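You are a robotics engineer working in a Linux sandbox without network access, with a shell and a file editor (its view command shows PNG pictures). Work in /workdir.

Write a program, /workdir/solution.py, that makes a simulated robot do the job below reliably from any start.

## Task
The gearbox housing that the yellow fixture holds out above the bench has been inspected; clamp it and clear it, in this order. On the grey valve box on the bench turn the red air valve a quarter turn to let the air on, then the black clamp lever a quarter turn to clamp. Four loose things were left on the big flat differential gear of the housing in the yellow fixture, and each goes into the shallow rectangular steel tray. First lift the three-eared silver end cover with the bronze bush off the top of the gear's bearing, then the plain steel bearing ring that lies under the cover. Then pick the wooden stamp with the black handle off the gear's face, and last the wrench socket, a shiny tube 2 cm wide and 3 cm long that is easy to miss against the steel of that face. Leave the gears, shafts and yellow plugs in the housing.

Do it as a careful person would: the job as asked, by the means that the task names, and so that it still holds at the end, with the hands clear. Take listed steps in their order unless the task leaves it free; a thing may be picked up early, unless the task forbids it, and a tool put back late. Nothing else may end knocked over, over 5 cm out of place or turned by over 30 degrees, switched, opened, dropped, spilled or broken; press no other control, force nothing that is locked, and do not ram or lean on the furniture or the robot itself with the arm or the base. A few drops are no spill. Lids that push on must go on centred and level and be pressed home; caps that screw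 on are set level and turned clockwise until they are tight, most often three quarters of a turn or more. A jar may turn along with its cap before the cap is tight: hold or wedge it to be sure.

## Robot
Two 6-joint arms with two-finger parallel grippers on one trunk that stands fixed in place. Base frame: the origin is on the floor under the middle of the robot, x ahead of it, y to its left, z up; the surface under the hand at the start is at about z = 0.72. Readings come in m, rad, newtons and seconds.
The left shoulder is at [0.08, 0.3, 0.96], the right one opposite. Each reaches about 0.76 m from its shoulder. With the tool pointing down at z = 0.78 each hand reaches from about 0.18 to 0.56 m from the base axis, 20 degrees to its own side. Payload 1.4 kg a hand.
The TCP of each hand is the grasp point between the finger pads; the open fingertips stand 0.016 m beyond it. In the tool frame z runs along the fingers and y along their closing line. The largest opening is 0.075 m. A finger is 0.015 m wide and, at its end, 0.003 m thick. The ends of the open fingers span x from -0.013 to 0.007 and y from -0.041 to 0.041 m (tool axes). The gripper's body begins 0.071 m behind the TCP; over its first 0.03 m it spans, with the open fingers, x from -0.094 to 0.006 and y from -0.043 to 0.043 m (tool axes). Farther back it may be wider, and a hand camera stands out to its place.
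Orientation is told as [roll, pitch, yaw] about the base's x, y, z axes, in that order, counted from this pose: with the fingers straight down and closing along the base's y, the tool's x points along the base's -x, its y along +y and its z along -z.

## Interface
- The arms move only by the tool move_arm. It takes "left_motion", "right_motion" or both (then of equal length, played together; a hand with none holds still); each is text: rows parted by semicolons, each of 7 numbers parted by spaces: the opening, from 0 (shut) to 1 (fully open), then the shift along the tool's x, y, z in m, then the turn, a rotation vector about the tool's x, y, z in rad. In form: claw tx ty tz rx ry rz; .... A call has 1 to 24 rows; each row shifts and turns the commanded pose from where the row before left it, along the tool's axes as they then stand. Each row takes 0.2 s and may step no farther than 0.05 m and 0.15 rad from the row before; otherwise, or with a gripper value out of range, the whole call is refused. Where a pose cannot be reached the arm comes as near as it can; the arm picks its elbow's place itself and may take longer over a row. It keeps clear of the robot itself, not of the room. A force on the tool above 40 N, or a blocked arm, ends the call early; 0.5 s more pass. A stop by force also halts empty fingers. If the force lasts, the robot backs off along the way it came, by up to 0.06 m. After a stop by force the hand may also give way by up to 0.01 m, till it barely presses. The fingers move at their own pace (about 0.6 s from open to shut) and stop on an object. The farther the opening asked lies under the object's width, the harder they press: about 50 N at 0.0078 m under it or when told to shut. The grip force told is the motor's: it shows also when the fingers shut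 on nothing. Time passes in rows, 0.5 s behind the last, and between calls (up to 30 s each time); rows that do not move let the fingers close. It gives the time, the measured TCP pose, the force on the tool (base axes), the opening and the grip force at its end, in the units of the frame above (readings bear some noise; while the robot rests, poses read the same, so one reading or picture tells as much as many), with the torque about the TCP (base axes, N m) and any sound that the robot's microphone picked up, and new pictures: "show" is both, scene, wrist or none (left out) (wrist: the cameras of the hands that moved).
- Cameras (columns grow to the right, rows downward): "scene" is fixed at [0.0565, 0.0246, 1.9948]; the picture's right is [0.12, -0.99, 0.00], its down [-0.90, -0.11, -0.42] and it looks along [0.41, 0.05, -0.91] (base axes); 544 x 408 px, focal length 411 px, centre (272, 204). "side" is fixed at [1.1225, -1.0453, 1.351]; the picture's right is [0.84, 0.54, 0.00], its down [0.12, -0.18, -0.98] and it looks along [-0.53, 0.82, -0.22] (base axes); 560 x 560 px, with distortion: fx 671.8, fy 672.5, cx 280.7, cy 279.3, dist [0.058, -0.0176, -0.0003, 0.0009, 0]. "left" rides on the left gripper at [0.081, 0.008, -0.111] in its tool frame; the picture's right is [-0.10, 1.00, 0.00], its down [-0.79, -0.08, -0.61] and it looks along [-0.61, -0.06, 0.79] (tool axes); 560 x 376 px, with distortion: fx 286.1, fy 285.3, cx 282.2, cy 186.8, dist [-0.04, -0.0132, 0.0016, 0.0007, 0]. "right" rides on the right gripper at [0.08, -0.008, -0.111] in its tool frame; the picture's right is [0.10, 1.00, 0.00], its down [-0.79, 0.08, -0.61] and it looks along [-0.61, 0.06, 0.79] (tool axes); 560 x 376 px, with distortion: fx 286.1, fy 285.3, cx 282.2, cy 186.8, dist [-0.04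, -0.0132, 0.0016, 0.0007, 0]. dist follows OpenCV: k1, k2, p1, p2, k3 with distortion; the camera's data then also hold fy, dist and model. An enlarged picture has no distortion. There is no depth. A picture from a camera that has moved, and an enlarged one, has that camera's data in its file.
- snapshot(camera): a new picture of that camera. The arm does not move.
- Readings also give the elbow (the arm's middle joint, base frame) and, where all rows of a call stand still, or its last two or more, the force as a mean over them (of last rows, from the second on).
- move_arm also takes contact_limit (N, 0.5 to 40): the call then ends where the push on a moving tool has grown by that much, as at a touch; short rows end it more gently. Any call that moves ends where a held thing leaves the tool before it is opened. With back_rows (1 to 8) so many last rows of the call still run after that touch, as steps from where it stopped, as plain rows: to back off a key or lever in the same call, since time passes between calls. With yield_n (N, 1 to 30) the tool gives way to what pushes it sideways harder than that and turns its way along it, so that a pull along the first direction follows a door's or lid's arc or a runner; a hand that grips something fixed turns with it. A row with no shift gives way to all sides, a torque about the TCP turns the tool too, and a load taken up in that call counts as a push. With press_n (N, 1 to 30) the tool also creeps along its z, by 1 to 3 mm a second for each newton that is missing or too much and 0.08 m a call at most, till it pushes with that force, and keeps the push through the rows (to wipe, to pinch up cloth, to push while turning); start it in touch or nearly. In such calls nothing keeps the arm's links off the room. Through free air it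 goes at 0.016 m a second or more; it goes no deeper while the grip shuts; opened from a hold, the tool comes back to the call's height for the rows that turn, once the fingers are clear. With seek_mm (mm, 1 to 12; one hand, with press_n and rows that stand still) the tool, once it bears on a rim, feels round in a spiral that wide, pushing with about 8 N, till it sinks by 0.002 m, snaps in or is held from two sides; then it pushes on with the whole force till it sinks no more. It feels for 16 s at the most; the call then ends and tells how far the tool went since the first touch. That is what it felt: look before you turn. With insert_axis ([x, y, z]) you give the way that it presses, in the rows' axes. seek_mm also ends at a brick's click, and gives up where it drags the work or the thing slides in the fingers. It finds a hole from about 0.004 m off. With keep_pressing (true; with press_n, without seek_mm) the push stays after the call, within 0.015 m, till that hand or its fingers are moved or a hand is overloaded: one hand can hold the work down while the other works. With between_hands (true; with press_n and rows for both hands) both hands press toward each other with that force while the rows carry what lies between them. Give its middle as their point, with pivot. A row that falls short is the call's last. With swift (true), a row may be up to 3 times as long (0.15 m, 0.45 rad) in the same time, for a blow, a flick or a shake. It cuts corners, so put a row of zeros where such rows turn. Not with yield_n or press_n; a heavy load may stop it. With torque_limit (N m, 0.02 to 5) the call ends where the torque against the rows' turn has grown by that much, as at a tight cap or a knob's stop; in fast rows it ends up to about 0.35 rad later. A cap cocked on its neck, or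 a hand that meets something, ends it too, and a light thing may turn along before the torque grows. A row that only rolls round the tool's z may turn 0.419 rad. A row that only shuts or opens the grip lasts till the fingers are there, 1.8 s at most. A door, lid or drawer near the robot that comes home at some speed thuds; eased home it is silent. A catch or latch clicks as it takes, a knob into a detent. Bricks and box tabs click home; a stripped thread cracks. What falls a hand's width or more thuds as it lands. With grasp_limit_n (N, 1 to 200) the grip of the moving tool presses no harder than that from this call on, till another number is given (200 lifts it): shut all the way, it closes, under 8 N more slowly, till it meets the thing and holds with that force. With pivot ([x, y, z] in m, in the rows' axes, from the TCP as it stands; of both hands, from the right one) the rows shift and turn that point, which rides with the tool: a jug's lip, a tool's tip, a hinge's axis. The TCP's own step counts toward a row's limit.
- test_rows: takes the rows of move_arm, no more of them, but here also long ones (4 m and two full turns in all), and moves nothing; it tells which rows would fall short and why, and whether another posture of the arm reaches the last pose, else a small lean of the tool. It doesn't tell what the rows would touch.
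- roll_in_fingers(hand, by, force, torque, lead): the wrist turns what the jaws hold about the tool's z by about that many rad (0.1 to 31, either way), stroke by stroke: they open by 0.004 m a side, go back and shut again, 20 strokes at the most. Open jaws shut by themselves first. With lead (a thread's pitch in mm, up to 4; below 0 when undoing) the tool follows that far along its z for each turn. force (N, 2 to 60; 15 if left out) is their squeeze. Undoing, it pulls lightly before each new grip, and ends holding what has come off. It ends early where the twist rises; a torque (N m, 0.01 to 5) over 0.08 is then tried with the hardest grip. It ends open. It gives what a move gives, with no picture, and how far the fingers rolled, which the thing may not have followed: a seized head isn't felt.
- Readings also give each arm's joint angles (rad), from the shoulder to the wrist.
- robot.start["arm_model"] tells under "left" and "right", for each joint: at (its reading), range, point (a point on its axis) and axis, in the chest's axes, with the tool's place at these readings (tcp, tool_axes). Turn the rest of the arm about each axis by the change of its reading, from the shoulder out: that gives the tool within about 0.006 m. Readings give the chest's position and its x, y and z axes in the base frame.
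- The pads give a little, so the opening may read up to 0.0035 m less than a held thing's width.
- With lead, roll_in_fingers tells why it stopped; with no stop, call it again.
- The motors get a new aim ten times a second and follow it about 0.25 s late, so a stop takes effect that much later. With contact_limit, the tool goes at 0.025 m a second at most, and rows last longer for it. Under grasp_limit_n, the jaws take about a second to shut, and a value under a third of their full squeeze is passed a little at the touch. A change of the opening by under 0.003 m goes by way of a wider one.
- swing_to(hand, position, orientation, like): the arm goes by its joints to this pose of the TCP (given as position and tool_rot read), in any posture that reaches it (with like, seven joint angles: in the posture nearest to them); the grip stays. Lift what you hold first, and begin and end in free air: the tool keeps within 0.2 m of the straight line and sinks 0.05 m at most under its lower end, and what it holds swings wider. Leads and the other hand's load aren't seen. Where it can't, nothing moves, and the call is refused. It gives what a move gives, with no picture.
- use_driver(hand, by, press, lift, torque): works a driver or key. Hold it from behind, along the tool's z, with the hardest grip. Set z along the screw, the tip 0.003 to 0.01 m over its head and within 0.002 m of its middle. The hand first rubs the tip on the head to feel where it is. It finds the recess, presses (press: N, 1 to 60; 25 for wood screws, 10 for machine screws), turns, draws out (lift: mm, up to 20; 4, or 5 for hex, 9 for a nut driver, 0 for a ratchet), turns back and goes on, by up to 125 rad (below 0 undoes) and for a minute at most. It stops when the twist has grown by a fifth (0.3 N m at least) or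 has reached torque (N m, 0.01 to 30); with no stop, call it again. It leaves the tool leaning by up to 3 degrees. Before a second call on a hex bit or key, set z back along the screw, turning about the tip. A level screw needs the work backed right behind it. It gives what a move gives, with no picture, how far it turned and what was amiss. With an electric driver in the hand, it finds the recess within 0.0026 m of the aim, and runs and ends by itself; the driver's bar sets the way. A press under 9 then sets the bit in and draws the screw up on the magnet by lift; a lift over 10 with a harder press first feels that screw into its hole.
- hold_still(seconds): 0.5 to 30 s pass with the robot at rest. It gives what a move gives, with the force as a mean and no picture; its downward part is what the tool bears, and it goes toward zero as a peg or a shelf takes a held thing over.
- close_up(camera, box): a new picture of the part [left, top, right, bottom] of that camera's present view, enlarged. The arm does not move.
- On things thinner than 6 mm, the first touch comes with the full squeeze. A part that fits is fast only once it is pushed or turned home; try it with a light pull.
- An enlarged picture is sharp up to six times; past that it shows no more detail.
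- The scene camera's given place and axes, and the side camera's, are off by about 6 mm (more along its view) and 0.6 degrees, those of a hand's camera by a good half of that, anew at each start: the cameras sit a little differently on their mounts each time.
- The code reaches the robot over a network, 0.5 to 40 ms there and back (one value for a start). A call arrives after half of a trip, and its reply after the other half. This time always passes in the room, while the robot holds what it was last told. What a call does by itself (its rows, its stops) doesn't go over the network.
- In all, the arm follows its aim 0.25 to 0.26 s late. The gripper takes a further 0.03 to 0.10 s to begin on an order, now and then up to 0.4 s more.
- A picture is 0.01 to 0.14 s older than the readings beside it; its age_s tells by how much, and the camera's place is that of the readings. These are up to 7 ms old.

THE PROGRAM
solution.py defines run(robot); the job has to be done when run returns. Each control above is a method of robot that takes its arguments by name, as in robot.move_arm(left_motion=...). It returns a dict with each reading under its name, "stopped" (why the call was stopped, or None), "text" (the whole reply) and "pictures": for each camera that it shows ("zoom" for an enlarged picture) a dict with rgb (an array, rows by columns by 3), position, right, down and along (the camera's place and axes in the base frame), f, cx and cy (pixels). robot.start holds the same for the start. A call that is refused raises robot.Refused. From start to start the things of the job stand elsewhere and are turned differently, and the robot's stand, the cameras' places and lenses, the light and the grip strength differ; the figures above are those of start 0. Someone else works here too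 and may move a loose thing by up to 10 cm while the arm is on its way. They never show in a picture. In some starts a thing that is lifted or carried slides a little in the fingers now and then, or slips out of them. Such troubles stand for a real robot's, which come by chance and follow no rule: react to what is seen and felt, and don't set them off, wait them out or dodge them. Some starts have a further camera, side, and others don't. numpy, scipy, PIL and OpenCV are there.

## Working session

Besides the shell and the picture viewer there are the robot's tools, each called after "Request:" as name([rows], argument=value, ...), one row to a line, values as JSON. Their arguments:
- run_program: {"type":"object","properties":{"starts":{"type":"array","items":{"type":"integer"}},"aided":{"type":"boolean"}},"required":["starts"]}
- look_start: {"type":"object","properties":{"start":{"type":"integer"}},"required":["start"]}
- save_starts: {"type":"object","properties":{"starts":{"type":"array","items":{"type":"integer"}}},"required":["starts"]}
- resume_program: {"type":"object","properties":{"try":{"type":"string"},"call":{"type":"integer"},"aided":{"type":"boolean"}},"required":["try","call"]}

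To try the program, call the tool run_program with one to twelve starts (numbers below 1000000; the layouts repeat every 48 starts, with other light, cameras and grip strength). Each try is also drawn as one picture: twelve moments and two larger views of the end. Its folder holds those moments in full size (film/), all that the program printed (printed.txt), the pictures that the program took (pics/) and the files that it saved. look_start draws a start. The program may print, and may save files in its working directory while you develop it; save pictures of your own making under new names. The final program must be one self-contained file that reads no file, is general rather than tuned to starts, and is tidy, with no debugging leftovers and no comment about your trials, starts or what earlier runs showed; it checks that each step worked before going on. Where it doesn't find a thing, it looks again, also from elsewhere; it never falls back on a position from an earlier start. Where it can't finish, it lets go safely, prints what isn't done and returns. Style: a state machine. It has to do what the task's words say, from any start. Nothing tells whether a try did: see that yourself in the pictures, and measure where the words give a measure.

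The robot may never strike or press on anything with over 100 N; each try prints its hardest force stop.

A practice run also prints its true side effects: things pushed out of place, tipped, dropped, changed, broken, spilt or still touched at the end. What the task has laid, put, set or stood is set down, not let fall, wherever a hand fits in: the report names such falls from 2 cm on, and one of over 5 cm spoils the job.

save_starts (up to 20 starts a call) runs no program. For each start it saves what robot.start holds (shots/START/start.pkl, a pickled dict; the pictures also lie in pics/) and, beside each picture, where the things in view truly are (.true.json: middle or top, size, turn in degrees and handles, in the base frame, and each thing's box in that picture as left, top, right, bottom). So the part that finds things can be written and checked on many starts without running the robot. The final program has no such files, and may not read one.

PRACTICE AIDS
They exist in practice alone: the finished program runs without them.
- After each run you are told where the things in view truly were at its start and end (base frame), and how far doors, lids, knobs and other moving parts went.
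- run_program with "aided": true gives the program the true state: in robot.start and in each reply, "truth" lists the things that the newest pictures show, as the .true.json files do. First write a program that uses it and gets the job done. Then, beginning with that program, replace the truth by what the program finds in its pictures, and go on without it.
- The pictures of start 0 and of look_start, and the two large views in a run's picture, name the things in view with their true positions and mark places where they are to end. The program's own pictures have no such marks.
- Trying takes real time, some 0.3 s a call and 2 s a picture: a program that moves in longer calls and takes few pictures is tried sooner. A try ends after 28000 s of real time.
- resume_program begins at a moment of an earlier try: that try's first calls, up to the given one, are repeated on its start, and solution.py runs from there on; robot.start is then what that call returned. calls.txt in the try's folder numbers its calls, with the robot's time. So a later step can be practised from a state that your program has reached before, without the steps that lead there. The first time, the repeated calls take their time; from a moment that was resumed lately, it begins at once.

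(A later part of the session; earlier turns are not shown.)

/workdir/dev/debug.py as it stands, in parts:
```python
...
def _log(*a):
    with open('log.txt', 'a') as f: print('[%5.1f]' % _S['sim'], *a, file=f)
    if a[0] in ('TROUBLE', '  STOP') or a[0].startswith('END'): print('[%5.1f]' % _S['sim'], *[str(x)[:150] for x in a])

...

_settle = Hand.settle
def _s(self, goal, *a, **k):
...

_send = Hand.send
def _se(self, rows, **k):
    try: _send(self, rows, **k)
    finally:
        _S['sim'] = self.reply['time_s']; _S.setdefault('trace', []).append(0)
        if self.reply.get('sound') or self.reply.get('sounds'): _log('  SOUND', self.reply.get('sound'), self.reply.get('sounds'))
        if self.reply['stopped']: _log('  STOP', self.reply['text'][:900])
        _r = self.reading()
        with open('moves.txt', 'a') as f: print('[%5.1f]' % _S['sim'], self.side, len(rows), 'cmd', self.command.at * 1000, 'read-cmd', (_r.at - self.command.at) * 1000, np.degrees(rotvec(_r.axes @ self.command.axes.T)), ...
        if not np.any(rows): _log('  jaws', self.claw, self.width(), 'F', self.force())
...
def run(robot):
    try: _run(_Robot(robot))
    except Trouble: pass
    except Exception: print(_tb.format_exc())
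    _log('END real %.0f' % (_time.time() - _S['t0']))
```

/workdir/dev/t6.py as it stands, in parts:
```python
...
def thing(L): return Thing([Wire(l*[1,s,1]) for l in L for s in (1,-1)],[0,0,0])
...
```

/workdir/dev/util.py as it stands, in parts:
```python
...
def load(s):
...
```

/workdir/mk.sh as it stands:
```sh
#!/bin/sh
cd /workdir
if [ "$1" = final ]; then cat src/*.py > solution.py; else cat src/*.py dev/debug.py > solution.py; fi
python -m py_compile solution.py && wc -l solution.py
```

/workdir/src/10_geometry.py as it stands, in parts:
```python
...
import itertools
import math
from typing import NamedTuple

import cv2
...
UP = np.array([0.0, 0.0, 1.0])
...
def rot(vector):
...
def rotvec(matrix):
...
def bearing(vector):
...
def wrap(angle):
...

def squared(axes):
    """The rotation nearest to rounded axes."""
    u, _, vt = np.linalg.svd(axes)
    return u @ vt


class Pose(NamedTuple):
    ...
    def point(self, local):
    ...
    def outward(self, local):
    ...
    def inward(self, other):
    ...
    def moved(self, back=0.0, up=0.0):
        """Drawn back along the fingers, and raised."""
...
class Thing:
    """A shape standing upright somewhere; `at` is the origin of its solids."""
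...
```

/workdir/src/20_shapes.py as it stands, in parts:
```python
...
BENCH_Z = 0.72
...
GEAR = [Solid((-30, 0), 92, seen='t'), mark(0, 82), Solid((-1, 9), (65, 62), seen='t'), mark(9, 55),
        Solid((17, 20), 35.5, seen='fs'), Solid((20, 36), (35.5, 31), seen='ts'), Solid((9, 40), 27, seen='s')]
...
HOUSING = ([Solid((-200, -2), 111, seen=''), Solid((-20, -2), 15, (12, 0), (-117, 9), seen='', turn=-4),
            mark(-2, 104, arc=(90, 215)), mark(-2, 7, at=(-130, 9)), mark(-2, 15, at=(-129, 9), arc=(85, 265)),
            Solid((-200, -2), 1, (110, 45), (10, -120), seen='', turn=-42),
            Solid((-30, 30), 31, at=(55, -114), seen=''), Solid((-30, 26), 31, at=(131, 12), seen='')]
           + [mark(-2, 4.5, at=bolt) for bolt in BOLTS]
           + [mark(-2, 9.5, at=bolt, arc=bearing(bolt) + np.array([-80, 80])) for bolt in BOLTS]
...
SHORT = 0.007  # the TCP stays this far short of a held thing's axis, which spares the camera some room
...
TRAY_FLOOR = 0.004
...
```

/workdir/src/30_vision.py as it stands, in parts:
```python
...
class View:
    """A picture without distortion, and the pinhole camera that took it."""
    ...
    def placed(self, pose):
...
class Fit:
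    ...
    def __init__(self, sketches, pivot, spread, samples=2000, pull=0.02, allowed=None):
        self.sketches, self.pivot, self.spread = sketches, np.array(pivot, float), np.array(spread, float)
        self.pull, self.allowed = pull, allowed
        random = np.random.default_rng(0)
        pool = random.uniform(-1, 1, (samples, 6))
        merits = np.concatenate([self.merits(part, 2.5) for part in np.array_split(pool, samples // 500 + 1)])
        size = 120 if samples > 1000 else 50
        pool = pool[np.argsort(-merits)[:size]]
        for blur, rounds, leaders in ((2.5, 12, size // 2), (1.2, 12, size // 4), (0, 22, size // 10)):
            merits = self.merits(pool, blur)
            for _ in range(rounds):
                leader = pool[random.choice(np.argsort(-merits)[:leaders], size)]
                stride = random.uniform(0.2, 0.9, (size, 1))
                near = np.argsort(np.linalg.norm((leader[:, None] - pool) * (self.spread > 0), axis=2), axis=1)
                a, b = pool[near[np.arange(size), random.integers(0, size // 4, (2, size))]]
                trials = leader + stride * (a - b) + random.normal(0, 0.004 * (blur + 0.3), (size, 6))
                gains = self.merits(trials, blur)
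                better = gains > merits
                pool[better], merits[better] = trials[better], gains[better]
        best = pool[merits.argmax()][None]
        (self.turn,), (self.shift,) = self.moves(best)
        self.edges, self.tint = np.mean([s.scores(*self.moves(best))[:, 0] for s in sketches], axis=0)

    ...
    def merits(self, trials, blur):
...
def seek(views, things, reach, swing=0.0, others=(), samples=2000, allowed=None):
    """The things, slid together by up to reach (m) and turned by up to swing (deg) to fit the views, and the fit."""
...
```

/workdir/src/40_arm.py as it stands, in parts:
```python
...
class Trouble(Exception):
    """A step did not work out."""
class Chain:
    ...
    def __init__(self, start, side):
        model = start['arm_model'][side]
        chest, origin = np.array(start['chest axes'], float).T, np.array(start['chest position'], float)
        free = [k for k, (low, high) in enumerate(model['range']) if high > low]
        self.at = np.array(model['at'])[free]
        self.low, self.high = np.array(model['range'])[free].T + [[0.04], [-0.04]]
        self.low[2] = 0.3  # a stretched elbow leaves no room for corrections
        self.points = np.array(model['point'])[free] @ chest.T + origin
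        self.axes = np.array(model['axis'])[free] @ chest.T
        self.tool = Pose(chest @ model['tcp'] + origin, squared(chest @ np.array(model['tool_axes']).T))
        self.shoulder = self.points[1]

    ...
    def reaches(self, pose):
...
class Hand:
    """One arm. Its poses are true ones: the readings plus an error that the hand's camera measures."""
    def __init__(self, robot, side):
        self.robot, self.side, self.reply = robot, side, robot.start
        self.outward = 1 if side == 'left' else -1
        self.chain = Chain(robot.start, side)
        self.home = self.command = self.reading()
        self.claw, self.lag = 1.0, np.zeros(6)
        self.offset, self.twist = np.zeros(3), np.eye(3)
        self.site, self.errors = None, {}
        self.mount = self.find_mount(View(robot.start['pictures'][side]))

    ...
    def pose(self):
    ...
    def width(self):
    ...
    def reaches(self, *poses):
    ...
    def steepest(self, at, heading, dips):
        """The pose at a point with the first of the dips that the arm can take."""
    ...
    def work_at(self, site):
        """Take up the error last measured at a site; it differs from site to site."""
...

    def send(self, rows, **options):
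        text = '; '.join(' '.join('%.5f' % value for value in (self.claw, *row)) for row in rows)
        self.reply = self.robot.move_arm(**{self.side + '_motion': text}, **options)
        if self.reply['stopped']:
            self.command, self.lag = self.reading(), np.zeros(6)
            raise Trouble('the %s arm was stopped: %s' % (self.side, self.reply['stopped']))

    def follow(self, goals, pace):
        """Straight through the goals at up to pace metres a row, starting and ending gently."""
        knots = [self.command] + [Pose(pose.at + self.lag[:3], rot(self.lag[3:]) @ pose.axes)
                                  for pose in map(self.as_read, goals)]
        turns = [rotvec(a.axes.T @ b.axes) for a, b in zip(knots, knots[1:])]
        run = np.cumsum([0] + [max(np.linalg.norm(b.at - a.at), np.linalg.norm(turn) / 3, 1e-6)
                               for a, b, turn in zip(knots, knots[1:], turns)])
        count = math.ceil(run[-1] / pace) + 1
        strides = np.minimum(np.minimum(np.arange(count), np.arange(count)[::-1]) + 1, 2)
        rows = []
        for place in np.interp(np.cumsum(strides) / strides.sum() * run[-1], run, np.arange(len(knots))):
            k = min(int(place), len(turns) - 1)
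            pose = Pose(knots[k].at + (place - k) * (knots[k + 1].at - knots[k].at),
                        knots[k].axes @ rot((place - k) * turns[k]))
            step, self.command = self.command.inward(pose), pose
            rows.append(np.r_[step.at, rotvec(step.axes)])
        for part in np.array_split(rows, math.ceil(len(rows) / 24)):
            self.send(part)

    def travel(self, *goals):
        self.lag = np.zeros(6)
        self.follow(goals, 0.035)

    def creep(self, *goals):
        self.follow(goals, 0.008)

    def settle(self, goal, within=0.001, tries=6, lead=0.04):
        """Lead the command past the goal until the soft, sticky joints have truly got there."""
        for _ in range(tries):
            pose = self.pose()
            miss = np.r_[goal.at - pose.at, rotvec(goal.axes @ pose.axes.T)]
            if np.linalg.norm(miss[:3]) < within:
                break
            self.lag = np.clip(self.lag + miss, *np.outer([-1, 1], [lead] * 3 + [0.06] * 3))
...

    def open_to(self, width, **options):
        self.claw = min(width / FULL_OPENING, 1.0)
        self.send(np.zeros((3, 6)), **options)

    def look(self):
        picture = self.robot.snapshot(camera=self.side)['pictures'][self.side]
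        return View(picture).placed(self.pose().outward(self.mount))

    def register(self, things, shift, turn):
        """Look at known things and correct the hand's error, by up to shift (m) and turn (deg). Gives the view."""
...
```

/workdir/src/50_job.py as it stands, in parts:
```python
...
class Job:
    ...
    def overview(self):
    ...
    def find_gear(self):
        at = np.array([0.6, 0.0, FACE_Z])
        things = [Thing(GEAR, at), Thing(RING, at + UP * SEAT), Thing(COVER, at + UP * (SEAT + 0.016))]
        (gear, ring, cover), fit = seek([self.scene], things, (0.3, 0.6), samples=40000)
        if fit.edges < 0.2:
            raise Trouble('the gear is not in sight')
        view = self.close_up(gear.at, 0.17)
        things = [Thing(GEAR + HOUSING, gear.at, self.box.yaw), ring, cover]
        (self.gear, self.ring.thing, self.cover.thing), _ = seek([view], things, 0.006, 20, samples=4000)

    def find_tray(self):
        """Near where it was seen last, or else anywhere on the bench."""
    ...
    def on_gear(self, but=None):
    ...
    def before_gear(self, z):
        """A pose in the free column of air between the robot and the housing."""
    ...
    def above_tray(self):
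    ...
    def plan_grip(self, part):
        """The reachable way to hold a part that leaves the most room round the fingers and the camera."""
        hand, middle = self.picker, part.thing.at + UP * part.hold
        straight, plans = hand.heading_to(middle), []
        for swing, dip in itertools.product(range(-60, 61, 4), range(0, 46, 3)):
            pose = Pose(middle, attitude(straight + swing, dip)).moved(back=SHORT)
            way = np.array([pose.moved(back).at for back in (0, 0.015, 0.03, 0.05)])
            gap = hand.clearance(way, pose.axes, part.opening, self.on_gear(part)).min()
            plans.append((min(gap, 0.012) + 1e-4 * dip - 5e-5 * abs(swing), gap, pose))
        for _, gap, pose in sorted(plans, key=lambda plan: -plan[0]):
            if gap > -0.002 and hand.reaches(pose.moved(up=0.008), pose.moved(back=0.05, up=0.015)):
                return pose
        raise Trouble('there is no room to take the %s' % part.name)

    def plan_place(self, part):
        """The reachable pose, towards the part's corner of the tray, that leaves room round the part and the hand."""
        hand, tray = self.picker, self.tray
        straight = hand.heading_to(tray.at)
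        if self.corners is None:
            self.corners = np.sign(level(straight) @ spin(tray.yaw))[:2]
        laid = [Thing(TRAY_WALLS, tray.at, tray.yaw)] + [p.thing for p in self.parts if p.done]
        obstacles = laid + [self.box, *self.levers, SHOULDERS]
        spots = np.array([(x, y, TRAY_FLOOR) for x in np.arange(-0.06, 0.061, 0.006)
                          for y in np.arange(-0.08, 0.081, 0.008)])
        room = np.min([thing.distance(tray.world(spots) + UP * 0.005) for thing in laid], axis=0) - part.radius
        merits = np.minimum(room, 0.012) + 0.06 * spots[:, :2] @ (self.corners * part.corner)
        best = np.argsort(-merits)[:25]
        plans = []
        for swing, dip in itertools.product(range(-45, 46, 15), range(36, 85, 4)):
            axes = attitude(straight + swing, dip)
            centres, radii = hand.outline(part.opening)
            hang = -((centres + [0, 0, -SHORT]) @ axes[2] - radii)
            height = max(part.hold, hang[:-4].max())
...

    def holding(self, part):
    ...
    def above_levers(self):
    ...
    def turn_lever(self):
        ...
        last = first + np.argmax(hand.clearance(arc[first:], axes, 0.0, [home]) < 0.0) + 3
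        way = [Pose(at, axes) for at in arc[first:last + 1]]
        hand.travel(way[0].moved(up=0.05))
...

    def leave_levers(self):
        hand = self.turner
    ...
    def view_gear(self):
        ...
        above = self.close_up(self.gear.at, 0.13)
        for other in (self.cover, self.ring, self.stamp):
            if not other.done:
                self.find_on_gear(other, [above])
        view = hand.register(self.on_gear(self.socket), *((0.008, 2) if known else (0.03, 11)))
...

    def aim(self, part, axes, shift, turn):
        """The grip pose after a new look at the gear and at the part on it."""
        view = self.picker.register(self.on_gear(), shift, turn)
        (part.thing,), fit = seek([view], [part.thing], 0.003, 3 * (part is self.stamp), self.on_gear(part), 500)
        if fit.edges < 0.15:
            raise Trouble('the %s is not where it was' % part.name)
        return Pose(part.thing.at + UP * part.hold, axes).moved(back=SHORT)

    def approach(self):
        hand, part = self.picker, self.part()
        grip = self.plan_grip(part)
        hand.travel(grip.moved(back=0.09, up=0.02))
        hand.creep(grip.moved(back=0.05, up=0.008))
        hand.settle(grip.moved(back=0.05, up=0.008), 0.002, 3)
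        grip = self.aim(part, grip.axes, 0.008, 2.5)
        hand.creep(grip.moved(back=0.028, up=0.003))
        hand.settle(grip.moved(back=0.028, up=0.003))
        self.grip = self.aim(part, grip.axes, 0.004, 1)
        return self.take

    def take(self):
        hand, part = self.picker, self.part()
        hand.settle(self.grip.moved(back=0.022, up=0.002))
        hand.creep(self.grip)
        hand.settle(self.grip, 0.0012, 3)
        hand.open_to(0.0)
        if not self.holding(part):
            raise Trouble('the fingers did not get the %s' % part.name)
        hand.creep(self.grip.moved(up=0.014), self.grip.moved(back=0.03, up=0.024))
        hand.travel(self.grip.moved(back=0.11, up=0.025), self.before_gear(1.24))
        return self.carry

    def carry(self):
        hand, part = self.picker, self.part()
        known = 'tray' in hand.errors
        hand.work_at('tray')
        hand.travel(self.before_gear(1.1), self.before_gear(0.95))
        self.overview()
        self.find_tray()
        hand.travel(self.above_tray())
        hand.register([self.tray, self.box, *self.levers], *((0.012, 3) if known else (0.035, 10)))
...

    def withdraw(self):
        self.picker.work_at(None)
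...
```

```bash
cd /workdir; cp -r src /tmp/src_v1; python - <<'E'
p='src/10_geometry.py'; s=open(p).read()
s=s.replace("import math\n","import math\nimport re\n")
s=s.replace('''def squared(axes):''','''def dip_of(axes):
    return -math.degrees(math.asin(axes[2, 2]))


def squared(axes):''')
open(p,'w').write(s)

p='src/30_vision.py'; s=open(p).read()
s=s.replace("                gains = self.merits(trials, blur)\n","                trials = np.clip(trials, -1.5, 1.5)\n                gains = self.merits(trials, blur)\n")
open(p,'w').write(s)

p='src/40_arm.py'; s=open(p).read()
s=s.replace("self.low[2] = 0.3 ","self.low[2] = 0.42 ")
s=s.replace("        self.claw, self.lag = 1.0, np.zeros(6)\n","        self.claw, self.laden = 1.0, False\n")
i=s.index("    def send(self"); j=s.index("    def open_to(")
s=s[:i]+'''    def send(self, rows, **options):
        """Play rows. Gives how many of them ran, since a row that is out of reach ends the call."""
        text = '; '.join(' '.join('%.5f' % value for value in (self.claw, *row)) for row in rows)
        self.reply = self.robot.move_arm(**{self.side + '_motion': text}, **options)
        stopped, short = self.reply['stopped'], re.search(r'out of reach.*?row (\\d+)', self.reply['text'])
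        for row in rows:
            self.command = self.command.outward(Pose(row[:3], rot(row[3:])))
        sagging = self.laden and np.linalg.norm(self.command.at - self.reading().at) < 0.06
        if stopped or short:
            self.command = self.reading()
        if stopped and not (sagging and 'blocked' in stopped):
            raise Trouble('the %s arm %s' % (self.side, stopped))
        return int(short[1]) if short else len(rows)

    def steps(self, goals, pace):
        """Poses on straight lines from the commanded one through the goals, starting and ending gently."""
        knots = [self.command, *goals]
        turns = [rotvec(a.axes.T @ b.axes) for a, b in zip(knots, goals)]
        run = np.cumsum([0] + [max(np.linalg.norm(b.at - a.at), np.linalg.norm(turn) / 3, 1e-6)
                               for a, b, turn in zip(knots, goals, turns)])
        count = math.ceil(run[-1] / pace) + 1
        strides = np.minimum(np.minimum(np.arange(count), np.arange(count)[::-1]) + 1, 2)
        places = np.interp(np.cumsum(strides) / strides.sum() * run[-1], run, np.arange(len(knots)))
        return [Pose(knots[k].at + (place - k) * (knots[k + 1].at - knots[k].at),
                     knots[k].axes @ rot((place - k) * turns[k]))
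                for place, k in zip(places, np.minimum(places.astype(int), len(turns) - 1))]

    def follow(self, goals, pace, lead=0.03, **options):
        """Go through the goals, leading the command by what the soft joints now trail it, up to lead (m)."""
        reading = self.reading()
        lag = np.r_[self.command.at - reading.at, rotvec(self.command.axes @ reading.axes.T)]
        lag *= min(1.0, lead / (np.linalg.norm(lag[:3]) + 1e-9))
        poses = self.steps([Pose(goal.at + lag[:3], rot(lag[3:]) @ goal.axes) for goal in map(self.as_read, goals)], pace)
        for _ in range(8):
            rows = [before.inward(pose) for before, pose in zip([self.command, *poses], poses[:24])]
            poses = poses[self.send([np.r_[row.at, rotvec(row.axes)] for row in rows], **options):]
            if not poses:
                return
            poses = self.steps(poses[1:] or poses, pace)
        raise Trouble('the way is beyond the reach of the %s arm' % self.side)

    def travel(self, *goals, **options):
        self.follow(goals, 0.035, **options)

    def creep(self, *goals, **options):
        self.follow(goals, 0.008, **options)

    def miss(self, goal):
        return np.linalg.norm(goal.at - self.pose().at)

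    def settle(self, goal, within=0.002, tries=3):
        for _ in range(tries):
            if self.miss(goal) > within:
                self.creep(goal)

'''+s[j:]
s=s.replace('''        picture = self.robot.snapshot(camera=self.side)['pictures'][self.side]
        return View(picture).placed(self.pose().outward(self.mount))''','''        self.reply = self.robot.snapshot(camera=self.side)
        return View(self.reply['pictures'][self.side]).placed(self.pose().outward(self.mount))''')
open(p,'w').write(s)

p='src/50_job.py'; s=open(p).read()
s=s.replace('''        things = [Thing(GEAR + HOUSING, gear.at, self.box.yaw), ring, cover]
        (self.gear, self.ring.thing, self.cover.thing), _ = seek([view], things, 0.006, 20, samples=4000)
''','''        (gear, self.ring.thing, self.cover.thing), _ = seek([view], [gear, ring, cover], 0.006, samples=1000)
        (housing,), _ = seek([view], [Thing(HOUSING, gear.at, self.box.yaw)], 0.002, 10, [gear], 1000)
        self.gear = Thing(GEAR + HOUSING, gear.at, housing.yaw)
''')
i=s.index("        way = [Pose(at, axes) for at in arc[first:last + 1]]"); j=s.index("    def leave_levers")
s=s[:i]+'''        self.stroke([Pose(at, axes) for at in arc[first:last + 1]])
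        view = hand.register([self.box], 0.008, 2)
        (self.levers[index],), fit = seek([view], [home], 0.0, 70)
        if fit.tint > 0.3 and abs(wrap(self.levers[index].yaw - home.yaw)) < 3:
            self.turned.append(name)
        return self.turn_lever if len(self.turned) < 2 else self.leave_levers

    def stroke(self, way):
        """Push along a way until its end, a firm stop, or a lever that snaps free; then rise."""
        hand, places = self.turner, np.array([pose.at for pose in way])
        hand.travel(way[0].moved(up=0.05))
        hand.settle(way[0].moved(up=0.05))
        hand.creep(way[0])
        stalls = 0
        for _ in range(30):
            at = hand.pose().at
            gaps = np.linalg.norm((places - at)[:, :2], axis=1)
            left = len(way) - 1 - gaps.argmin()
            if left == 0 or gaps.min() > 0.010 or stalls > (2 if left < 7 else 8):
                break
            hand.creep(way[min(gaps.argmin() + 6, len(way) - 1)], lead=0.09)
            stalls = stalls + 1 if np.linalg.norm((hand.pose().at - at)[:2]) < 0.0015 else 0
        hand.creep(hand.pose(), lead=0.0)
        hand.travel(hand.pose().moved(up=0.06), self.above_levers(), lead=0.0)

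'''+s[j:]
s=s.replace('''        for other in (self.cover, self.ring, self.stamp):
            if not other.done:
''','''        for other in (self.ring if self.cover.done else self.cover, self.stamp):
            if not other.done:
''')
i=s.index("    def aim(self"); j=s.index("    def withdraw")
s=s[:i]+'''    def aim(self, part, axes, shift, turn):
        """The grip pose after a new look at the gear and at the part on it."""
        view = self.picker.register(self.on_gear(), shift, turn)
        (thing,), fit = seek([view], [part.thing], 0.003, 3 * (part is self.stamp), self.on_gear(part), 500)
        if fit.edges > 0.2:
            part.thing = thing
        elif part is not self.socket:
            raise Trouble('the %s is not where it was' % part.name)
        return Pose(part.thing.at + UP * part.hold, axes).moved(back=SHORT)

    def approach(self):
        hand, part = self.picker, self.part()
        self.grip = self.plan_grip(part)
        for back, up, shift, turn in ((0.09, 0.02, 0.012, 4), (0.05, 0.008, 0.008, 2.5), (0.028, 0.003, 0.004, 1)):
            hand.follow([self.grip.moved(back, up)], back / 4)
            self.grip = self.aim(part, self.grip.axes, shift, turn)
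        return self.take

    def raised(self, pose, back, up):
        """A pose moved back and up, with the fingers as much flatter as the arm's reach asks."""
        return self.picker.steepest(pose.moved(back, up).at, bearing(pose.axes[:, 2]), dip_of(pose.axes) - np.arange(14))

    def take(self):
        hand, part = self.picker, self.part()
        hand.creep(self.grip.moved(back=0.018, up=0.001))
        if abs(self.grip.inward(hand.pose()).at[1]) > 0.0015:
            hand.creep(self.grip.moved(back=0.013, up=0.001))
        hand.creep(self.grip)
        hand.settle(self.grip)
        hand.open_to(0.0)
        if not self.holding(part):
            raise Trouble('the fingers did not get the %s' % part.name)
        hand.laden = True
        start = hand.pose()
        for _ in range(3):
            if hand.pose().at[2] < start.at[2] + 0.02:
                hand.creep(self.raised(start, 0.004, 0.027))
        hand.travel(self.raised(start, 0.06, 0.045), self.raised(start, 0.11, 0.06), self.before_gear(1.27))
        return self.carry

    def carry(self):
        hand, part = self.picker, self.part()
        known = 'tray' in hand.errors
        hand.work_at('tray')
        hand.travel(self.before_gear(1.1), self.before_gear(0.95))
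        self.overview()
        self.find_tray()
        hand.travel(self.above_tray())
        hand.register([self.tray, self.box, *self.levers], *((0.012, 3) if known else (0.035, 10)))
        if not self.holding(part):
            raise Trouble('the %s has left the fingers' % part.name)
        return self.lay_down

    def lay_down(self):
        """Lower the part until its edge is down, then let it swing flat in a light grip."""
        hand, part = self.picker, self.part()
        place = self.plan_place(part)
        edge = part.radius * math.sin(math.radians(abs(dip_of(place.axes) - dip_of(self.grip.axes))))
        hand.travel(place.moved(up=0.08))
        hand.register([self.tray, self.box, *self.levers], 0.012, 4)
        hand.creep(place.moved(up=0.06))
        hand.creep(place.moved(up=edge + 0.028))
        hand.creep(place.moved(up=edge))
        hand.creep(place, lead=0.0, grasp_limit_n=6)
        hand.laden = False
        hand.open_to(part.opening, grasp_limit_n=200)
        hand.creep(place.moved(back=0.01, up=0.035), lead=0.0)
        hand.travel(place.moved(back=0.03, up=0.09), self.above_tray())
        middle = place.point([0, 0, SHORT])
        turned = bearing(place.axes[:, 2]) - bearing(self.grip.axes[:, 2])
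        guess = Thing(part.shape, np.r_[middle[:2], BENCH_Z + TRAY_FLOOR], part.thing.yaw + turned)
        view = hand.register([self.tray, self.box, *self.levers], 0.012, 3)
        (part.thing,), fit = seek([view], [guess], 0.03, 30 * (part is self.stamp))
        part.done = True
        return self.view_gear if self.part() else self.withdraw

'''+s[j:]
s=s.replace("if gap > -0.002 and hand.reaches(pose.moved(up=0.008), pose.moved(back=0.05, up=0.015)):","if gap > -0.002 and hand.reaches(pose.moved(up=0.005), pose.moved(back=0.05, up=0.012)):")
s=s.replace("range(36, 85, 4)","range(28, 85, 4)")
open(p,'w').write(s)

p='dev/debug.py'; s=open(p).read()
i=s.index("_settle = Hand.settle"); j=s.index("_send = Hand.send")
s=s[:i]+'''_follow = Hand.follow
def _s(self, goals, pace, *a, **k):
    _follow(self, goals, pace, *a, **k)
    _log('  move', goals[-1].at * 1000, 'dip %.0f' % dip_of(goals[-1].axes), 'miss', (goals[-1].at - self.pose().at) * 1000, 'lag', (self.command.at - self.reading().at) * 1000, 'w %.1f' % (self.width() * 1000), 'elbow', self.reply[self.side + '_joint angles'][3])
Hand.follow = _s

'''+s[j:]
s=s.replace("try: _send(self, rows, **k)","try: return _send(self, rows, **k)")
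s=s.replace("_log('  STOP', self.reply['text'][:900])","_log('  STOP', self.reply['stopped'])\n        if 'out of reach' in self.reply['text']: _log('  STOP', re.search('out of reach.*', self.reply['text'])[0][40:])")
s=s.replace("if not l.startswith(('left_', 'right_', 'chest', 'time_s'))","if not l.startswith(('left_', 'right_', 'chest', 'time_s', 'left joints', 'right joints'))")
s=s.replace("""    if a[0] in ('TROUBLE', '  STOP') or""","""    if a[0] in ('TROUBLE', '  STOP', '  SOUND') or""")
open(p,'w').write(s)
E
./mk.sh; python - <<'E'
import pickle
d=pickle.load(open('/workdir/shots/0/start.pkl','rb')); print(d.keys())
E
grep -i -m3 "sound\|heard" runs/*/moves.txt | cut -c1-50,150-400 | head
```

```text
1030 solution.py
dict_keys(['stopped', 'text', 'time_s', 'left_position', 'left_tool_rot', 'left_contact_force', 'left_torque', 'left_grip_width', 'left_finger_force', 'left_joint angles', 'left_elbow', 'right_position', 'right_tool_rot', 'right_contact_force', 'right_torque', 'right_grip_width', 'right_finger_force', 'right_joint angles', 'right_elbow', 'chest position', 'chest axes', 'pictures', 'arm_model'])
runs/013_start0/moves.txt:[ 31.9] right 3 cmd [ 62 1.09, 0.0, 0.94, 0.57, 1.56, -0.04] ["right joints allow a turn about the tool's z of: [2.094, -2.094]", 'heard: click']
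runs/013_start0/moves.txt:[ 61.4] right 3 cmd [ 59, 1.2, 0.53, 1.54, -0.07] ["right joints allow a turn about the tool's z of: [2.094, -1.92]", 'heard: click']
runs/013_start15/moves.txt:[ 30.4] right 3 cmd [65, 0.0, 0.88, 0.34, 1.52, -0.04] ["right joints allow a turn about the tool's z of: [2.094, -1.92]", 'heard: click']
runs/013_start15/moves.txt:[ 69.9] right 3 cmd [ 6, 0.0, 1.06, 0.4, 1.5, -0.07] ["right joints allow a turn about the tool's z of: [2.094, -1.92]", 'heard: click']
runs/013_start8/moves.txt:[ 34.5] right 3 cmd [ 570.0, 1.15, 0.6, 1.58, -0.07] ["right joints allow a turn about the tool's z of: [2.094, -1.92]", 'heard: click']
runs/013_start8/moves.txt:[ 65.4] right 3 cmd [ 540, 1.47, 0.45, 1.56, -0.09] ["right joints allow a turn about the tool's z of: [2.094, -1.92]", 'heard: click']
```

Request:
run_program(starts=[8,15,3,4], aided=true)

```text
start 8: the program ran to its end; ended at 9 s after 5 calls; force stops 0; side effects: none; picture: runs/017_start8/film.png
truly, at the start (base frame, m): red air valve middle [0.53, -0.146, 0.794], turned to 0.0 degrees (shut 0.0, open 90.0); black clamp lever middle [0.546, -0.255, 0.794], turned to 90.0 degrees (shut 0.0, open 90.0); bearing end cover middle [0.58, 0.246, 1.227], turned -90.0 degrees; steel drip tray middle [0.307, -0.179, 0.732], turned -163.0 degrees; bearing outer ring middle [0.577, 0.249, 1.209], turned -90.0 degrees; inspection stamp middle [0.508, 0.208, 1.195], turned -59.0 degrees; socket middle [0.515, 0.29, 1.175], turned -90.0 degrees; taper roller bearing middle [0.51, 0.31, 0.735], turned -90.0 degrees; taper roller bearing middle [0.51, 0.23, 0.735], turned -60.0 degrees; taper roller bearing middle [0.51, 0.15, 0.735], turned -30.0 degrees; blue parts tray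 middle [0.56, 0.19, 0.729], turned -90.0 degrees; taper roller bearing middle [0.51, 0.07, 0.735], turned 0.0 degrees; differential gear middle [0.577, 0.249, 1.111], turned -39.0 degrees; plugs drawer middle [0.336, -0.07, 0.597], slid to 0.0 (shut 0.0, open 0.36); gauge plunger middle [0.59, -0.63, 0.801], slid to -0.0 (shut 0.0, open 0.037); bolts drawer middle [0.336, -0.57, 0.597], slid to 0.0 (shut 0.0, open 0.36)
truly, at the end (base frame, m): red air valve middle [0.53, -0.146, 0.794], turned to 0.0 degrees (shut 0.0, open 90.0); black clamp lever middle [0.546, -0.255, 0.794], turned to 90.0 degrees (shut 0.0, open 90.0); bearing end cover middle [0.58, 0.246, 1.227], turned -90.0 degrees; steel drip tray middle [0.307, -0.179, 0.732], turned -163.0 degrees; bearing outer ring middle [0.577, 0.249, 1.209], turned -90.0 degrees; inspection stamp middle [0.508, 0.208, 1.195], turned -59.0 degrees; socket middle [0.515, 0.29, 1.175], turned -90.0 degrees; taper roller bearing middle [0.51, 0.31, 0.735], turned -90.0 degrees; taper roller bearing middle [0.51, 0.23, 0.735], turned -60.0 degrees; taper roller bearing middle [0.51, 0.15, 0.735], turned -30.0 degrees; blue parts tray middle [0.56, 0.19, 0.729], turned -90.0 degrees; taper roller bearing middle [0.51, 0.07, 0.735], turned 0.0 degrees; plugs drawer middle [0.336, -0.07, 0.597], slid to 0.0 (shut 0.0, open 0.36); differential gear middle [0.577, 0.249, 1.111], turned -39.0 degrees; short-pinion output shaft middle [0.632, 0.135, 1.082], turned -22.0 degrees; steel spacer middle [0.73, 0.075, 0.729], turned -92.0 degrees
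truly, parts that move: red air valve turns from 0 (shut) to 90 (open) degrees: 0 at the start, 0 to 0 on the way, 0 at the end; black clamp lever turns from 0 (shut) to 90 (open) degrees: 90 at the start, 90 to 90 on the way, 90 at the end; plugs drawer slides from 0 (shut) to 360 (open) mm: 0 at the start, 0 to 0 on the way, 0 at the end; gauge plunger slides from 0 (shut) to 37 (open) mm: -0 at the start, -0 to -0 on the way, -0 at the end; bolts drawer slides from 0 (shut) to 360 (open) mm: 0 at the start, 0 to 0 on the way, 0 at the end
Traceback (most recent call last):
  File "solution.py", line 1027, in run
    try: _run(_Robot(robot))
         ~~~~^^^^^^^^^^^^^^^
  File "solution.py", line 925, in run
    Job(robot).run()
    ~~~~~~~~~~~~~~^^
  File "solution.py", line 921, in run
    state = state()
  File "solution.py", line 1012, in g
    try: out = f(self, *a)
               ~^^^^^^^^^^
  File "solution.py", line 775, in turn_lever
    hand.register([self.box, *self.levers], 0.035, 10)
    ~~~~~~~~~~~~~^^^^^^^^^^^^^^^^^^^^^^^^^^^^^^^^^^^^^
  File "solution.py", line 966, in _r
    view = _reg(self, things, *a, **k)
  File "solution.py", line 555, in register
    view, pose = self.look(), self.pose()
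                 ~~~~~~~~~^^
  File "solution.py", line 551, in look
    return View(self.reply['pictures'][self.side]).placed(self.pose().outward(self.mount))
                                                          ~~~~~~~~~^^
  File "solution.py", line 462, in pose
    reading = self.reading()
  File "solution.py", line 458, in reading
    turn = Rotation.from_euler('xyz', self.reply[self.side + '_tool_rot']).as_matrix()
                                      ~~~~~~~~~~^^^^^^^^^^^^^^^^^^^^^^^^^
KeyError: 'right_tool_rot'

[  8.9] END real 17

start 15: the program ran to its end; ended at 9 s after 5 calls; force stops 0; side effects: none; picture: runs/017_start15/film.png
truly, at the start (base frame, m): red air valve middle [0.63, -0.096, 0.794], turned to 0.0 degrees (shut 0.0, open 90.0); black clamp lever middle [0.646, -0.205, 0.794], turned to 90.0 degrees (shut 0.0, open 90.0); bearing end cover middle [0.68, 0.296, 1.227], turned -90.0 degrees; steel drip tray middle [0.373, 0.033, 0.732], turned 17.0 degrees; bearing outer ring middle [0.677, 0.299, 1.209], turned -90.0 degrees; inspection stamp middle [0.608, 0.258, 1.195], turned -59.0 degrees; socket middle [0.615, 0.34, 1.175], turned -90.0 degrees; taper roller bearing middle [0.61, 0.28, 0.735], turned -60.0 degrees; taper roller bearing middle [0.61, 0.36, 0.735], turned -90.0 degrees; taper roller bearing middle [0.61, 0.2, 0.735], turned -30.0 degrees; blue parts tray middle [0.66, 0.24, 0.729], turned -90.0 degrees; taper roller bearing middle [0.61, 0.12, 0.735], turned 0.0 degrees; bolts drawer middle [0.436, -0.52, 0.597], slid to 0.0 (shut 0.0, open 0.36); differential gear middle [0.677, 0.299, 1.111], turned -39.0 degrees; gauge power key middle [0.678, -0.58, 0.855], slid to -0.0 (shut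 0.0, open 0.002); plugs drawer middle [0.436, -0.02, 0.597], slid to 0.0 (shut 0.0, open 0.36)
truly, at the end (base frame, m): red air valve middle [0.63, -0.096, 0.794], turned to 0.0 degrees (shut 0.0, open 90.0); black clamp lever middle [0.646, -0.205, 0.794], turned to 90.0 degrees (shut 0.0, open 90.0); bearing end cover middle [0.68, 0.296, 1.227], turned -90.0 degrees; steel drip tray middle [0.373, 0.033, 0.732], turned 17.0 degrees; bearing outer ring middle [0.677, 0.299, 1.209], turned -90.0 degrees; inspection stamp middle [0.608, 0.258, 1.195], turned -59.0 degrees; socket middle [0.615, 0.34, 1.175], turned -90.0 degrees; taper roller bearing middle [0.61, 0.28, 0.735], turned -60.0 degrees; taper roller bearing middle [0.61, 0.36, 0.735], turned -90.0 degrees; taper roller bearing middle [0.61, 0.2, 0.735], turned -30.0 degrees; blue parts tray middle [0.66, 0.24, 0.729], turned -90.0 degrees; taper roller bearing middle [0.61, 0.12, 0.735], turned 0.0 degrees; plugs drawer middle [0.436, -0.02, 0.597], slid to 0.0 (shut 0.0, open 0.36); differential gear middle [0.677, 0.299, 1.111], turned -39.0 degrees; short-pinion output shaft middle [0.732, 0.185, 1.082], turned -22.0 degrees; steel spacer middle [0.83, 0.125, 0.729], turned -92.0 degrees
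truly, parts that move: red air valve turns from 0 (shut) to 90 (open) degrees: 0 at the start, 0 to 0 on the way, 0 at the end; black clamp lever turns from 0 (shut) to 90 (open) degrees: 90 at the start, 90 to 90 on the way, 90 at the end; bolts drawer slides from 0 (shut) to 360 (open) mm: 0 at the start, 0 to 0 on the way, 0 at the end; gauge power key slides from 0 (shut) to 2 (open) mm: -0 at the start, -0 to -0 on the way, -0 at the end; plugs drawer slides from 0 (shut) to 360 (open) mm: 0 at the start, 0 to 0 on the way, 0 at the end
Traceback (most recent call last):
  File "solution.py", line 1027, in run
    try: _run(_Robot(robot))
         ~~~~^^^^^^^^^^^^^^^
  File "solution.py", line 925, in run
    Job(robot).run()
    ~~~~~~~~~~~~~~^^
  File "solution.py", line 921, in run
    state = state()
  File "solution.py", line 1012, in g
    try: out = f(self, *a)
               ~^^^^^^^^^^
  File "solution.py", line 775, in turn_lever
    hand.register([self.box, *self.levers], 0.035, 10)
    ~~~~~~~~~~~~~^^^^^^^^^^^^^^^^^^^^^^^^^^^^^^^^^^^^^
  File "solution.py", line 966, in _r
    view = _reg(self, things, *a, **k)
  File "solution.py", line 555, in register
    view, pose = self.look(), self.pose()
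                 ~~~~~~~~~^^
  File "solution.py", line 551, in look
    return View(self.reply['pictures'][self.side]).placed(self.pose().outward(self.mount))
                                                          ~~~~~~~~~^^
  File "solution.py", line 462, in pose
    reading = self.reading()
  File "solution.py", line 458, in reading
    turn = Rotation.from_euler('xyz', self.reply[self.side + '_tool_rot']).as_matrix()
                                      ~~~~~~~~~~^^^^^^^^^^^^^^^^^^^^^^^^^
KeyError: 'right_tool_rot'

[  9.3] END real 17

start 3: the program ran to its end; ended at 9 s after 5 calls; force stops 0; side effects: none; picture: runs/017_start3/film.png
truly, at the start (base frame, m): red air valve middle [0.58, -0.146, 0.794], turned to 0.0 degrees (shut 0.0, open 90.0); black clamp lever middle [0.596, -0.255, 0.794], turned to 90.0 degrees (shut 0.0, open 90.0); bearing end cover middle [0.63, 0.246, 1.227], turned -90.0 degrees; steel drip tray middle [0.353, -0.22, 0.732], turned -61.0 degrees; bearing outer ring middle [0.627, 0.249, 1.209], turned -90.0 degrees; inspection stamp middle [0.558, 0.208, 1.195], turned -59.0 degrees; socket middle [0.565, 0.29, 1.175], turned -90.0 degrees; taper roller bearing middle [0.56, 0.31, 0.735], turned -90.0 degrees; taper roller bearing middle [0.56, 0.23, 0.735], turned -60.0 degrees; taper roller bearing middle [0.56, 0.15, 0.735], turned -30.0 degrees; blue parts tray middle [0.61, 0.19, 0.729], turned -90.0 degrees; plugs drawer middle [0.386, -0.07, 0.597], slid to 0.0 (shut 0.0, open 0.36); taper roller bearing middle [0.56, 0.07, 0.735], turned 0.0 degrees; bolts drawer middle [0.386, -0.57, 0.597], slid to 0.0 (shut 0.0, open 0.36); differential gear middle [0.627, 0.249, 1.111], turned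 -39.0 degrees; gauge plunger middle [0.64, -0.63, 0.801], slid to -0.0 (shut 0.0, open 0.037)
truly, at the end (base frame, m): red air valve middle [0.58, -0.146, 0.794], turned to 0.0 degrees (shut 0.0, open 90.0); black clamp lever middle [0.596, -0.255, 0.794], turned to 90.0 degrees (shut 0.0, open 90.0); bearing end cover middle [0.63, 0.246, 1.227], turned -90.0 degrees; steel drip tray middle [0.353, -0.22, 0.732], turned -61.0 degrees; bearing outer ring middle [0.627, 0.249, 1.209], turned -90.0 degrees; inspection stamp middle [0.558, 0.208, 1.195], turned -59.0 degrees; socket middle [0.565, 0.29, 1.175], turned -90.0 degrees; taper roller bearing middle [0.56, 0.31, 0.735], turned -90.0 degrees; taper roller bearing middle [0.56, 0.23, 0.735], turned -60.0 degrees; taper roller bearing middle [0.56, 0.15, 0.735], turned -30.0 degrees; taper roller bearing middle [0.56, 0.07, 0.735], turned 0.0 degrees; plugs drawer middle [0.386, -0.07, 0.597], slid to 0.0 (shut 0.0, open 0.36); blue parts tray middle [0.61, 0.19, 0.729], turned -90.0 degrees; differential gear middle [0.627, 0.249, 1.111], turned -39.0 degrees; steel spacer middle [0.78, 0.075, 0.729], turned -92.0 degrees; short-pinion output shaft middle [0.682, 0.135, 1.082], turned -22.0 degrees
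truly, parts that move: red air valve turns from 0 (shut) to 90 (open) degrees: 0 at the start, 0 to 0 on the way, 0 at the end; black clamp lever turns from 0 (shut) to 90 (open) degrees: 90 at the start, 90 to 90 on the way, 90 at the end; plugs drawer slides from 0 (shut) to 360 (open) mm: 0 at the start, 0 to 0 on the way, 0 at the end; bolts drawer slides from 0 (shut) to 360 (open) mm: 0 at the start, 0 to 0 on the way, 0 at the end; gauge plunger slides from 0 (shut) to 37 (open) mm: -0 at the start, -0 to -0 on the way, -0 at the end
Traceback (most recent call last):
  File "solution.py", line 1027, in run
    try: _run(_Robot(robot))
         ~~~~^^^^^^^^^^^^^^^
  File "solution.py", line 925, in run
    Job(robot).run()
    ~~~~~~~~~~~~~~^^
  File "solution.py", line 921, in run
    state = state()
  File "solution.py", line 1012, in g
    try: out = f(self, *a)
               ~^^^^^^^^^^
  File "solution.py", line 775, in turn_lever
    hand.register([self.box, *self.levers], 0.035, 10)
    ~~~~~~~~~~~~~^^^^^^^^^^^^^^^^^^^^^^^^^^^^^^^^^^^^^
  File "solution.py", line 966, in _r
    view = _reg(self, things, *a, **k)
  File "solution.py", line 555, in register
    view, pose = self.look(), self.pose()
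                 ~~~~~~~~~^^
  File "solution.py", line 551, in look
    return View(self.reply['pictures'][self.side]).placed(self.pose().outward(self.mount))
                                                          ~~~~~~~~~^^
  File "solution.py", line 462, in pose
    reading = self.reading()
  File "solution.py", line 458, in reading
    turn = Rotation.from_euler('xyz', self.reply[self.side + '_tool_rot']).as_matrix()
                                      ~~~~~~~~~~^^^^^^^^^^^^^^^^^^^^^^^^^
KeyError: 'right_tool_rot'

[  9.4] END real 18

start 4: the program ran to its end; ended at 9 s after 5 calls; force stops 0; side effects: none; picture: runs/017_start4/film.png
truly, at the start (base frame, m): red air valve middle [0.63, -0.096, 0.794], turned to 0.0 degrees (shut 0.0, open 90.0); black clamp lever middle [0.646, -0.205, 0.794], turned to 90.0 degrees (shut 0.0, open 90.0); bearing end cover middle [0.68, 0.296, 1.227], turned -90.0 degrees; steel drip tray middle [0.426, -0.122, 0.732], turned -46.0 degrees; bearing outer ring middle [0.677, 0.299, 1.209], turned -90.0 degrees; inspection stamp middle [0.608, 0.258, 1.195], turned -59.0 degrees; socket middle [0.615, 0.34, 1.175], turned -90.0 degrees; taper roller bearing middle [0.61, 0.28, 0.735], turned -60.0 degrees; taper roller bearing middle [0.61, 0.36, 0.735], turned -90.0 degrees; taper roller bearing middle [0.61, 0.2, 0.735], turned -30.0 degrees; blue parts tray middle [0.66, 0.24, 0.729], turned -90.0 degrees; taper roller bearing middle [0.61, 0.12, 0.735], turned 0.0 degrees; differential gear middle [0.677, 0.299, 1.111], turned -39.0 degrees; gauge power key middle [0.678, -0.58, 0.855], slid to -0.0 (shut 0.0, open 0.002); short-pinion output shaft middle [0.732, 0.185, 1.082], turned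 -22.0 degrees; plugs drawer middle [0.436, -0.02, 0.597], slid to 0.0 (shut 0.0, open 0.36)
truly, at the end (base frame, m): red air valve middle [0.63, -0.096, 0.794], turned to 0.0 degrees (shut 0.0, open 90.0); black clamp lever middle [0.646, -0.205, 0.794], turned to 90.0 degrees (shut 0.0, open 90.0); bearing end cover middle [0.68, 0.296, 1.227], turned -90.0 degrees; steel drip tray middle [0.426, -0.122, 0.732], turned -46.0 degrees; bearing outer ring middle [0.677, 0.299, 1.209], turned -90.0 degrees; inspection stamp middle [0.608, 0.258, 1.195], turned -59.0 degrees; socket middle [0.615, 0.34, 1.175], turned -90.0 degrees; taper roller bearing middle [0.61, 0.28, 0.735], turned -60.0 degrees; taper roller bearing middle [0.61, 0.36, 0.735], turned -90.0 degrees; taper roller bearing middle [0.61, 0.2, 0.735], turned -30.0 degrees; blue parts tray middle [0.66, 0.24, 0.729], turned -90.0 degrees; taper roller bearing middle [0.61, 0.12, 0.735], turned 0.0 degrees; plugs drawer middle [0.436, -0.02, 0.597], slid to 0.0 (shut 0.0, open 0.36); differential gear middle [0.677, 0.299, 1.111], turned -39.0 degrees; short-pinion output shaft middle [0.732, 0.185, 1.082], turned -22.0 degrees; steel spacer middle [0.83, 0.125, 0.729], turned -92.0 degrees
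truly, parts that move: red air valve turns from 0 (shut) to 90 (open) degrees: 0 at the start, 0 to 0 on the way, 0 at the end; black clamp lever turns from 0 (shut) to 90 (open) degrees: 90 at the start, 90 to 90 on the way, 90 at the end; gauge power key slides from 0 (shut) to 2 (open) mm: -0 at the start, -0 to -0 on the way, -0 at the end; plugs drawer slides from 0 (shut) to 360 (open) mm: 0 at the start, 0 to 0 on the way, 0 at the end
Traceback (most recent call last):
  File "solution.py", line 1027, in run
    try: _run(_Robot(robot))
         ~~~~^^^^^^^^^^^^^^^
  File "solution.py", line 925, in run
    Job(robot).run()
    ~~~~~~~~~~~~~~^^
  File "solution.py", line 921, in run
    state = state()
  File "solution.py", line 1012, in g
    try: out = f(self, *a)
               ~^^^^^^^^^^
  File "solution.py", line 775, in turn_lever
    hand.register([self.box, *self.levers], 0.035, 10)
    ~~~~~~~~~~~~~^^^^^^^^^^^^^^^^^^^^^^^^^^^^^^^^^^^^^
  File "solution.py", line 966, in _r
    view = _reg(self, things, *a, **k)
  File "solution.py", line 555, in register
    view, pose = self.look(), self.pose()
                 ~~~~~~~~~^^
  File "solution.py", line 551, in look
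    return View(self.reply['pictures'][self.side]).placed(self.pose().outward(self.mount))
                                                          ~~~~~~~~~^^
  File "solution.py", line 462, in pose
    reading = self.reading()
  File "solution.py", line 458, in reading
    turn = Rotation.from_euler('xyz', self.reply[self.side + '_tool_rot']).as_matrix()
                                      ~~~~~~~~~~^^^^^^^^^^^^^^^^^^^^^^^^^
KeyError: 'right_tool_rot'

[  8.7] END real 15
```

```bash
cd /workdir; python - <<'E'
p='src/40_arm.py'; s=open(p).read()
s=s.replace('''        self.reply = self.robot.snapshot(camera=self.side)
        return View(self.reply['pictures'][self.side]).placed(self.pose().outward(self.mount))''','''        self.reply = self.robot.hold_still(seconds=0.5)
        picture = self.robot.snapshot(camera=self.side)['pictures'][self.side]
        return View(picture).placed(self.pose().outward(self.mount))''')
open(p,'w').write(s)
p='dev/debug.py'; s=open(p).read()
s=s.replace("if self.reply.get('sound') or self.reply.get('sounds'): _log('  SOUND', self.reply.get('sound'), self.reply.get('sounds'))","if 'heard:' in self.reply['text']: _log('  heard', re.search('heard:.*', self.reply['text'])[0])")
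s=s.replace("print(_tb.format_exc())","print(_tb.format_exc()[-500:]); _log(_tb.format_exc())")
open(p,'w').write(s)
E
./mk.sh
```

```text
1031 solution.py
```

Request:
run_program(starts=[15], aided=true)

```text
start 15: the program ran to its end; ended at 170 s after 116 calls; force stops 0; side effects: none; picture: runs/018_start15/film.png
truly, at the start (base frame, m): red air valve middle [0.63, -0.096, 0.794], turned to 0.0 degrees (shut 0.0, open 90.0); black clamp lever middle [0.646, -0.205, 0.794], turned to 90.0 degrees (shut 0.0, open 90.0); bearing end cover middle [0.68, 0.296, 1.227], turned -90.0 degrees; steel drip tray middle [0.373, 0.033, 0.732], turned 17.0 degrees; bearing outer ring middle [0.677, 0.299, 1.209], turned -90.0 degrees; inspection stamp middle [0.608, 0.258, 1.195], turned -59.0 degrees; socket middle [0.615, 0.34, 1.175], turned -90.0 degrees; taper roller bearing middle [0.61, 0.28, 0.735], turned -60.0 degrees; taper roller bearing middle [0.61, 0.36, 0.735], turned -90.0 degrees; taper roller bearing middle [0.61, 0.2, 0.735], turned -30.0 degrees; blue parts tray middle [0.66, 0.24, 0.729], turned -90.0 degrees; taper roller bearing middle [0.61, 0.12, 0.735], turned 0.0 degrees; bolts drawer middle [0.436, -0.52, 0.597], slid to 0.0 (shut 0.0, open 0.36); differential gear middle [0.677, 0.299, 1.111], turned -39.0 degrees; gauge power key middle [0.678, -0.58, 0.855], slid to -0.0 (shut 0.0, open 0.002); plugs drawer middle [0.436, -0.02, 0.597], slid to 0.0 (shut 0.0, open 0.36)
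truly, at the end (base frame, m): red air valve middle [0.646, -0.08, 0.794], turned to 90.0 degrees (shut 0.0, open 90.0); black clamp lever middle [0.63, -0.221, 0.794], turned to -0.0 degrees (shut 0.0, open 90.0); bearing end cover middle [0.406, -0.004, 0.734], turned -66.0 degrees; steel drip tray middle [0.373, 0.033, 0.732], turned 17.0 degrees; bearing outer ring middle [0.677, 0.299, 1.209], turned -90.0 degrees; inspection stamp middle [0.608, 0.259, 1.195], turned -59.0 degrees; socket middle [0.615, 0.34, 1.175], turned -90.0 degrees; differential gear middle [0.677, 0.299, 1.111], turned -39.0 degrees; wide-gear output shaft middle [0.808, 0.311, 1.079], turned -5.0 degrees; short-pinion output shaft middle [0.732, 0.185, 1.082], turned -22.0 degrees; gearbox housing middle [0.756, 0.268, 1.061], turned -39.0 degrees; input shaft middle [0.836, 0.223, 1.125], turned 12.0 degrees; yellow dust plug middle [0.907, 0.277, 1.151], turned -66.0 degrees; yellow dust plug middle [0.793, 0.103, 1.151], turned -66.0 degrees; yellow clamp jaw middle [0.954, 0.17, 1.191], slid to 0.0007 (shut -0.003, open 0.04); bolts drawer middle [0.436, -0.52, 0.597], slid to 0.0 (shut 0.0, open 0.36)
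truly, parts that move: red air valve turns from 0 (shut) to 90 (open) degrees: 0 at the start, 0 to 90 on the way, 90 at the end; black clamp lever turns from 0 (shut) to 90 (open) degrees: 90 at the start, -0 to 90 on the way, -0 at the end; bolts drawer slides from 0 (shut) to 360 (open) mm: 0 at the start, 0 to 0 on the way, 0 at the end; gauge power key slides from 0 (shut) to 2 (open) mm: -0 at the start, -0 to -0 on the way, -0 at the end; plugs drawer slides from 0 (shut) to 360 (open) mm: 0 at the start, 0 to 0 on the way, 0 at the end; gauge plunger slides from 0 (shut) to 37 (open) mm: -0 at the start, -0 to -0 on the way, -0 at the end; gauge lifting lever turns from 0 (shut) to 60 (open) degrees: -0 at the start, -0 to -0 on the way, -0 at the end; bronze bush slides from 0 (shut) to 11 (open) mm: 0 at the start, 0 to 0 on the way, 0 at the end
[169.1] TROUBLE the bearing ring is not where it was
[169.1] END real 179
```

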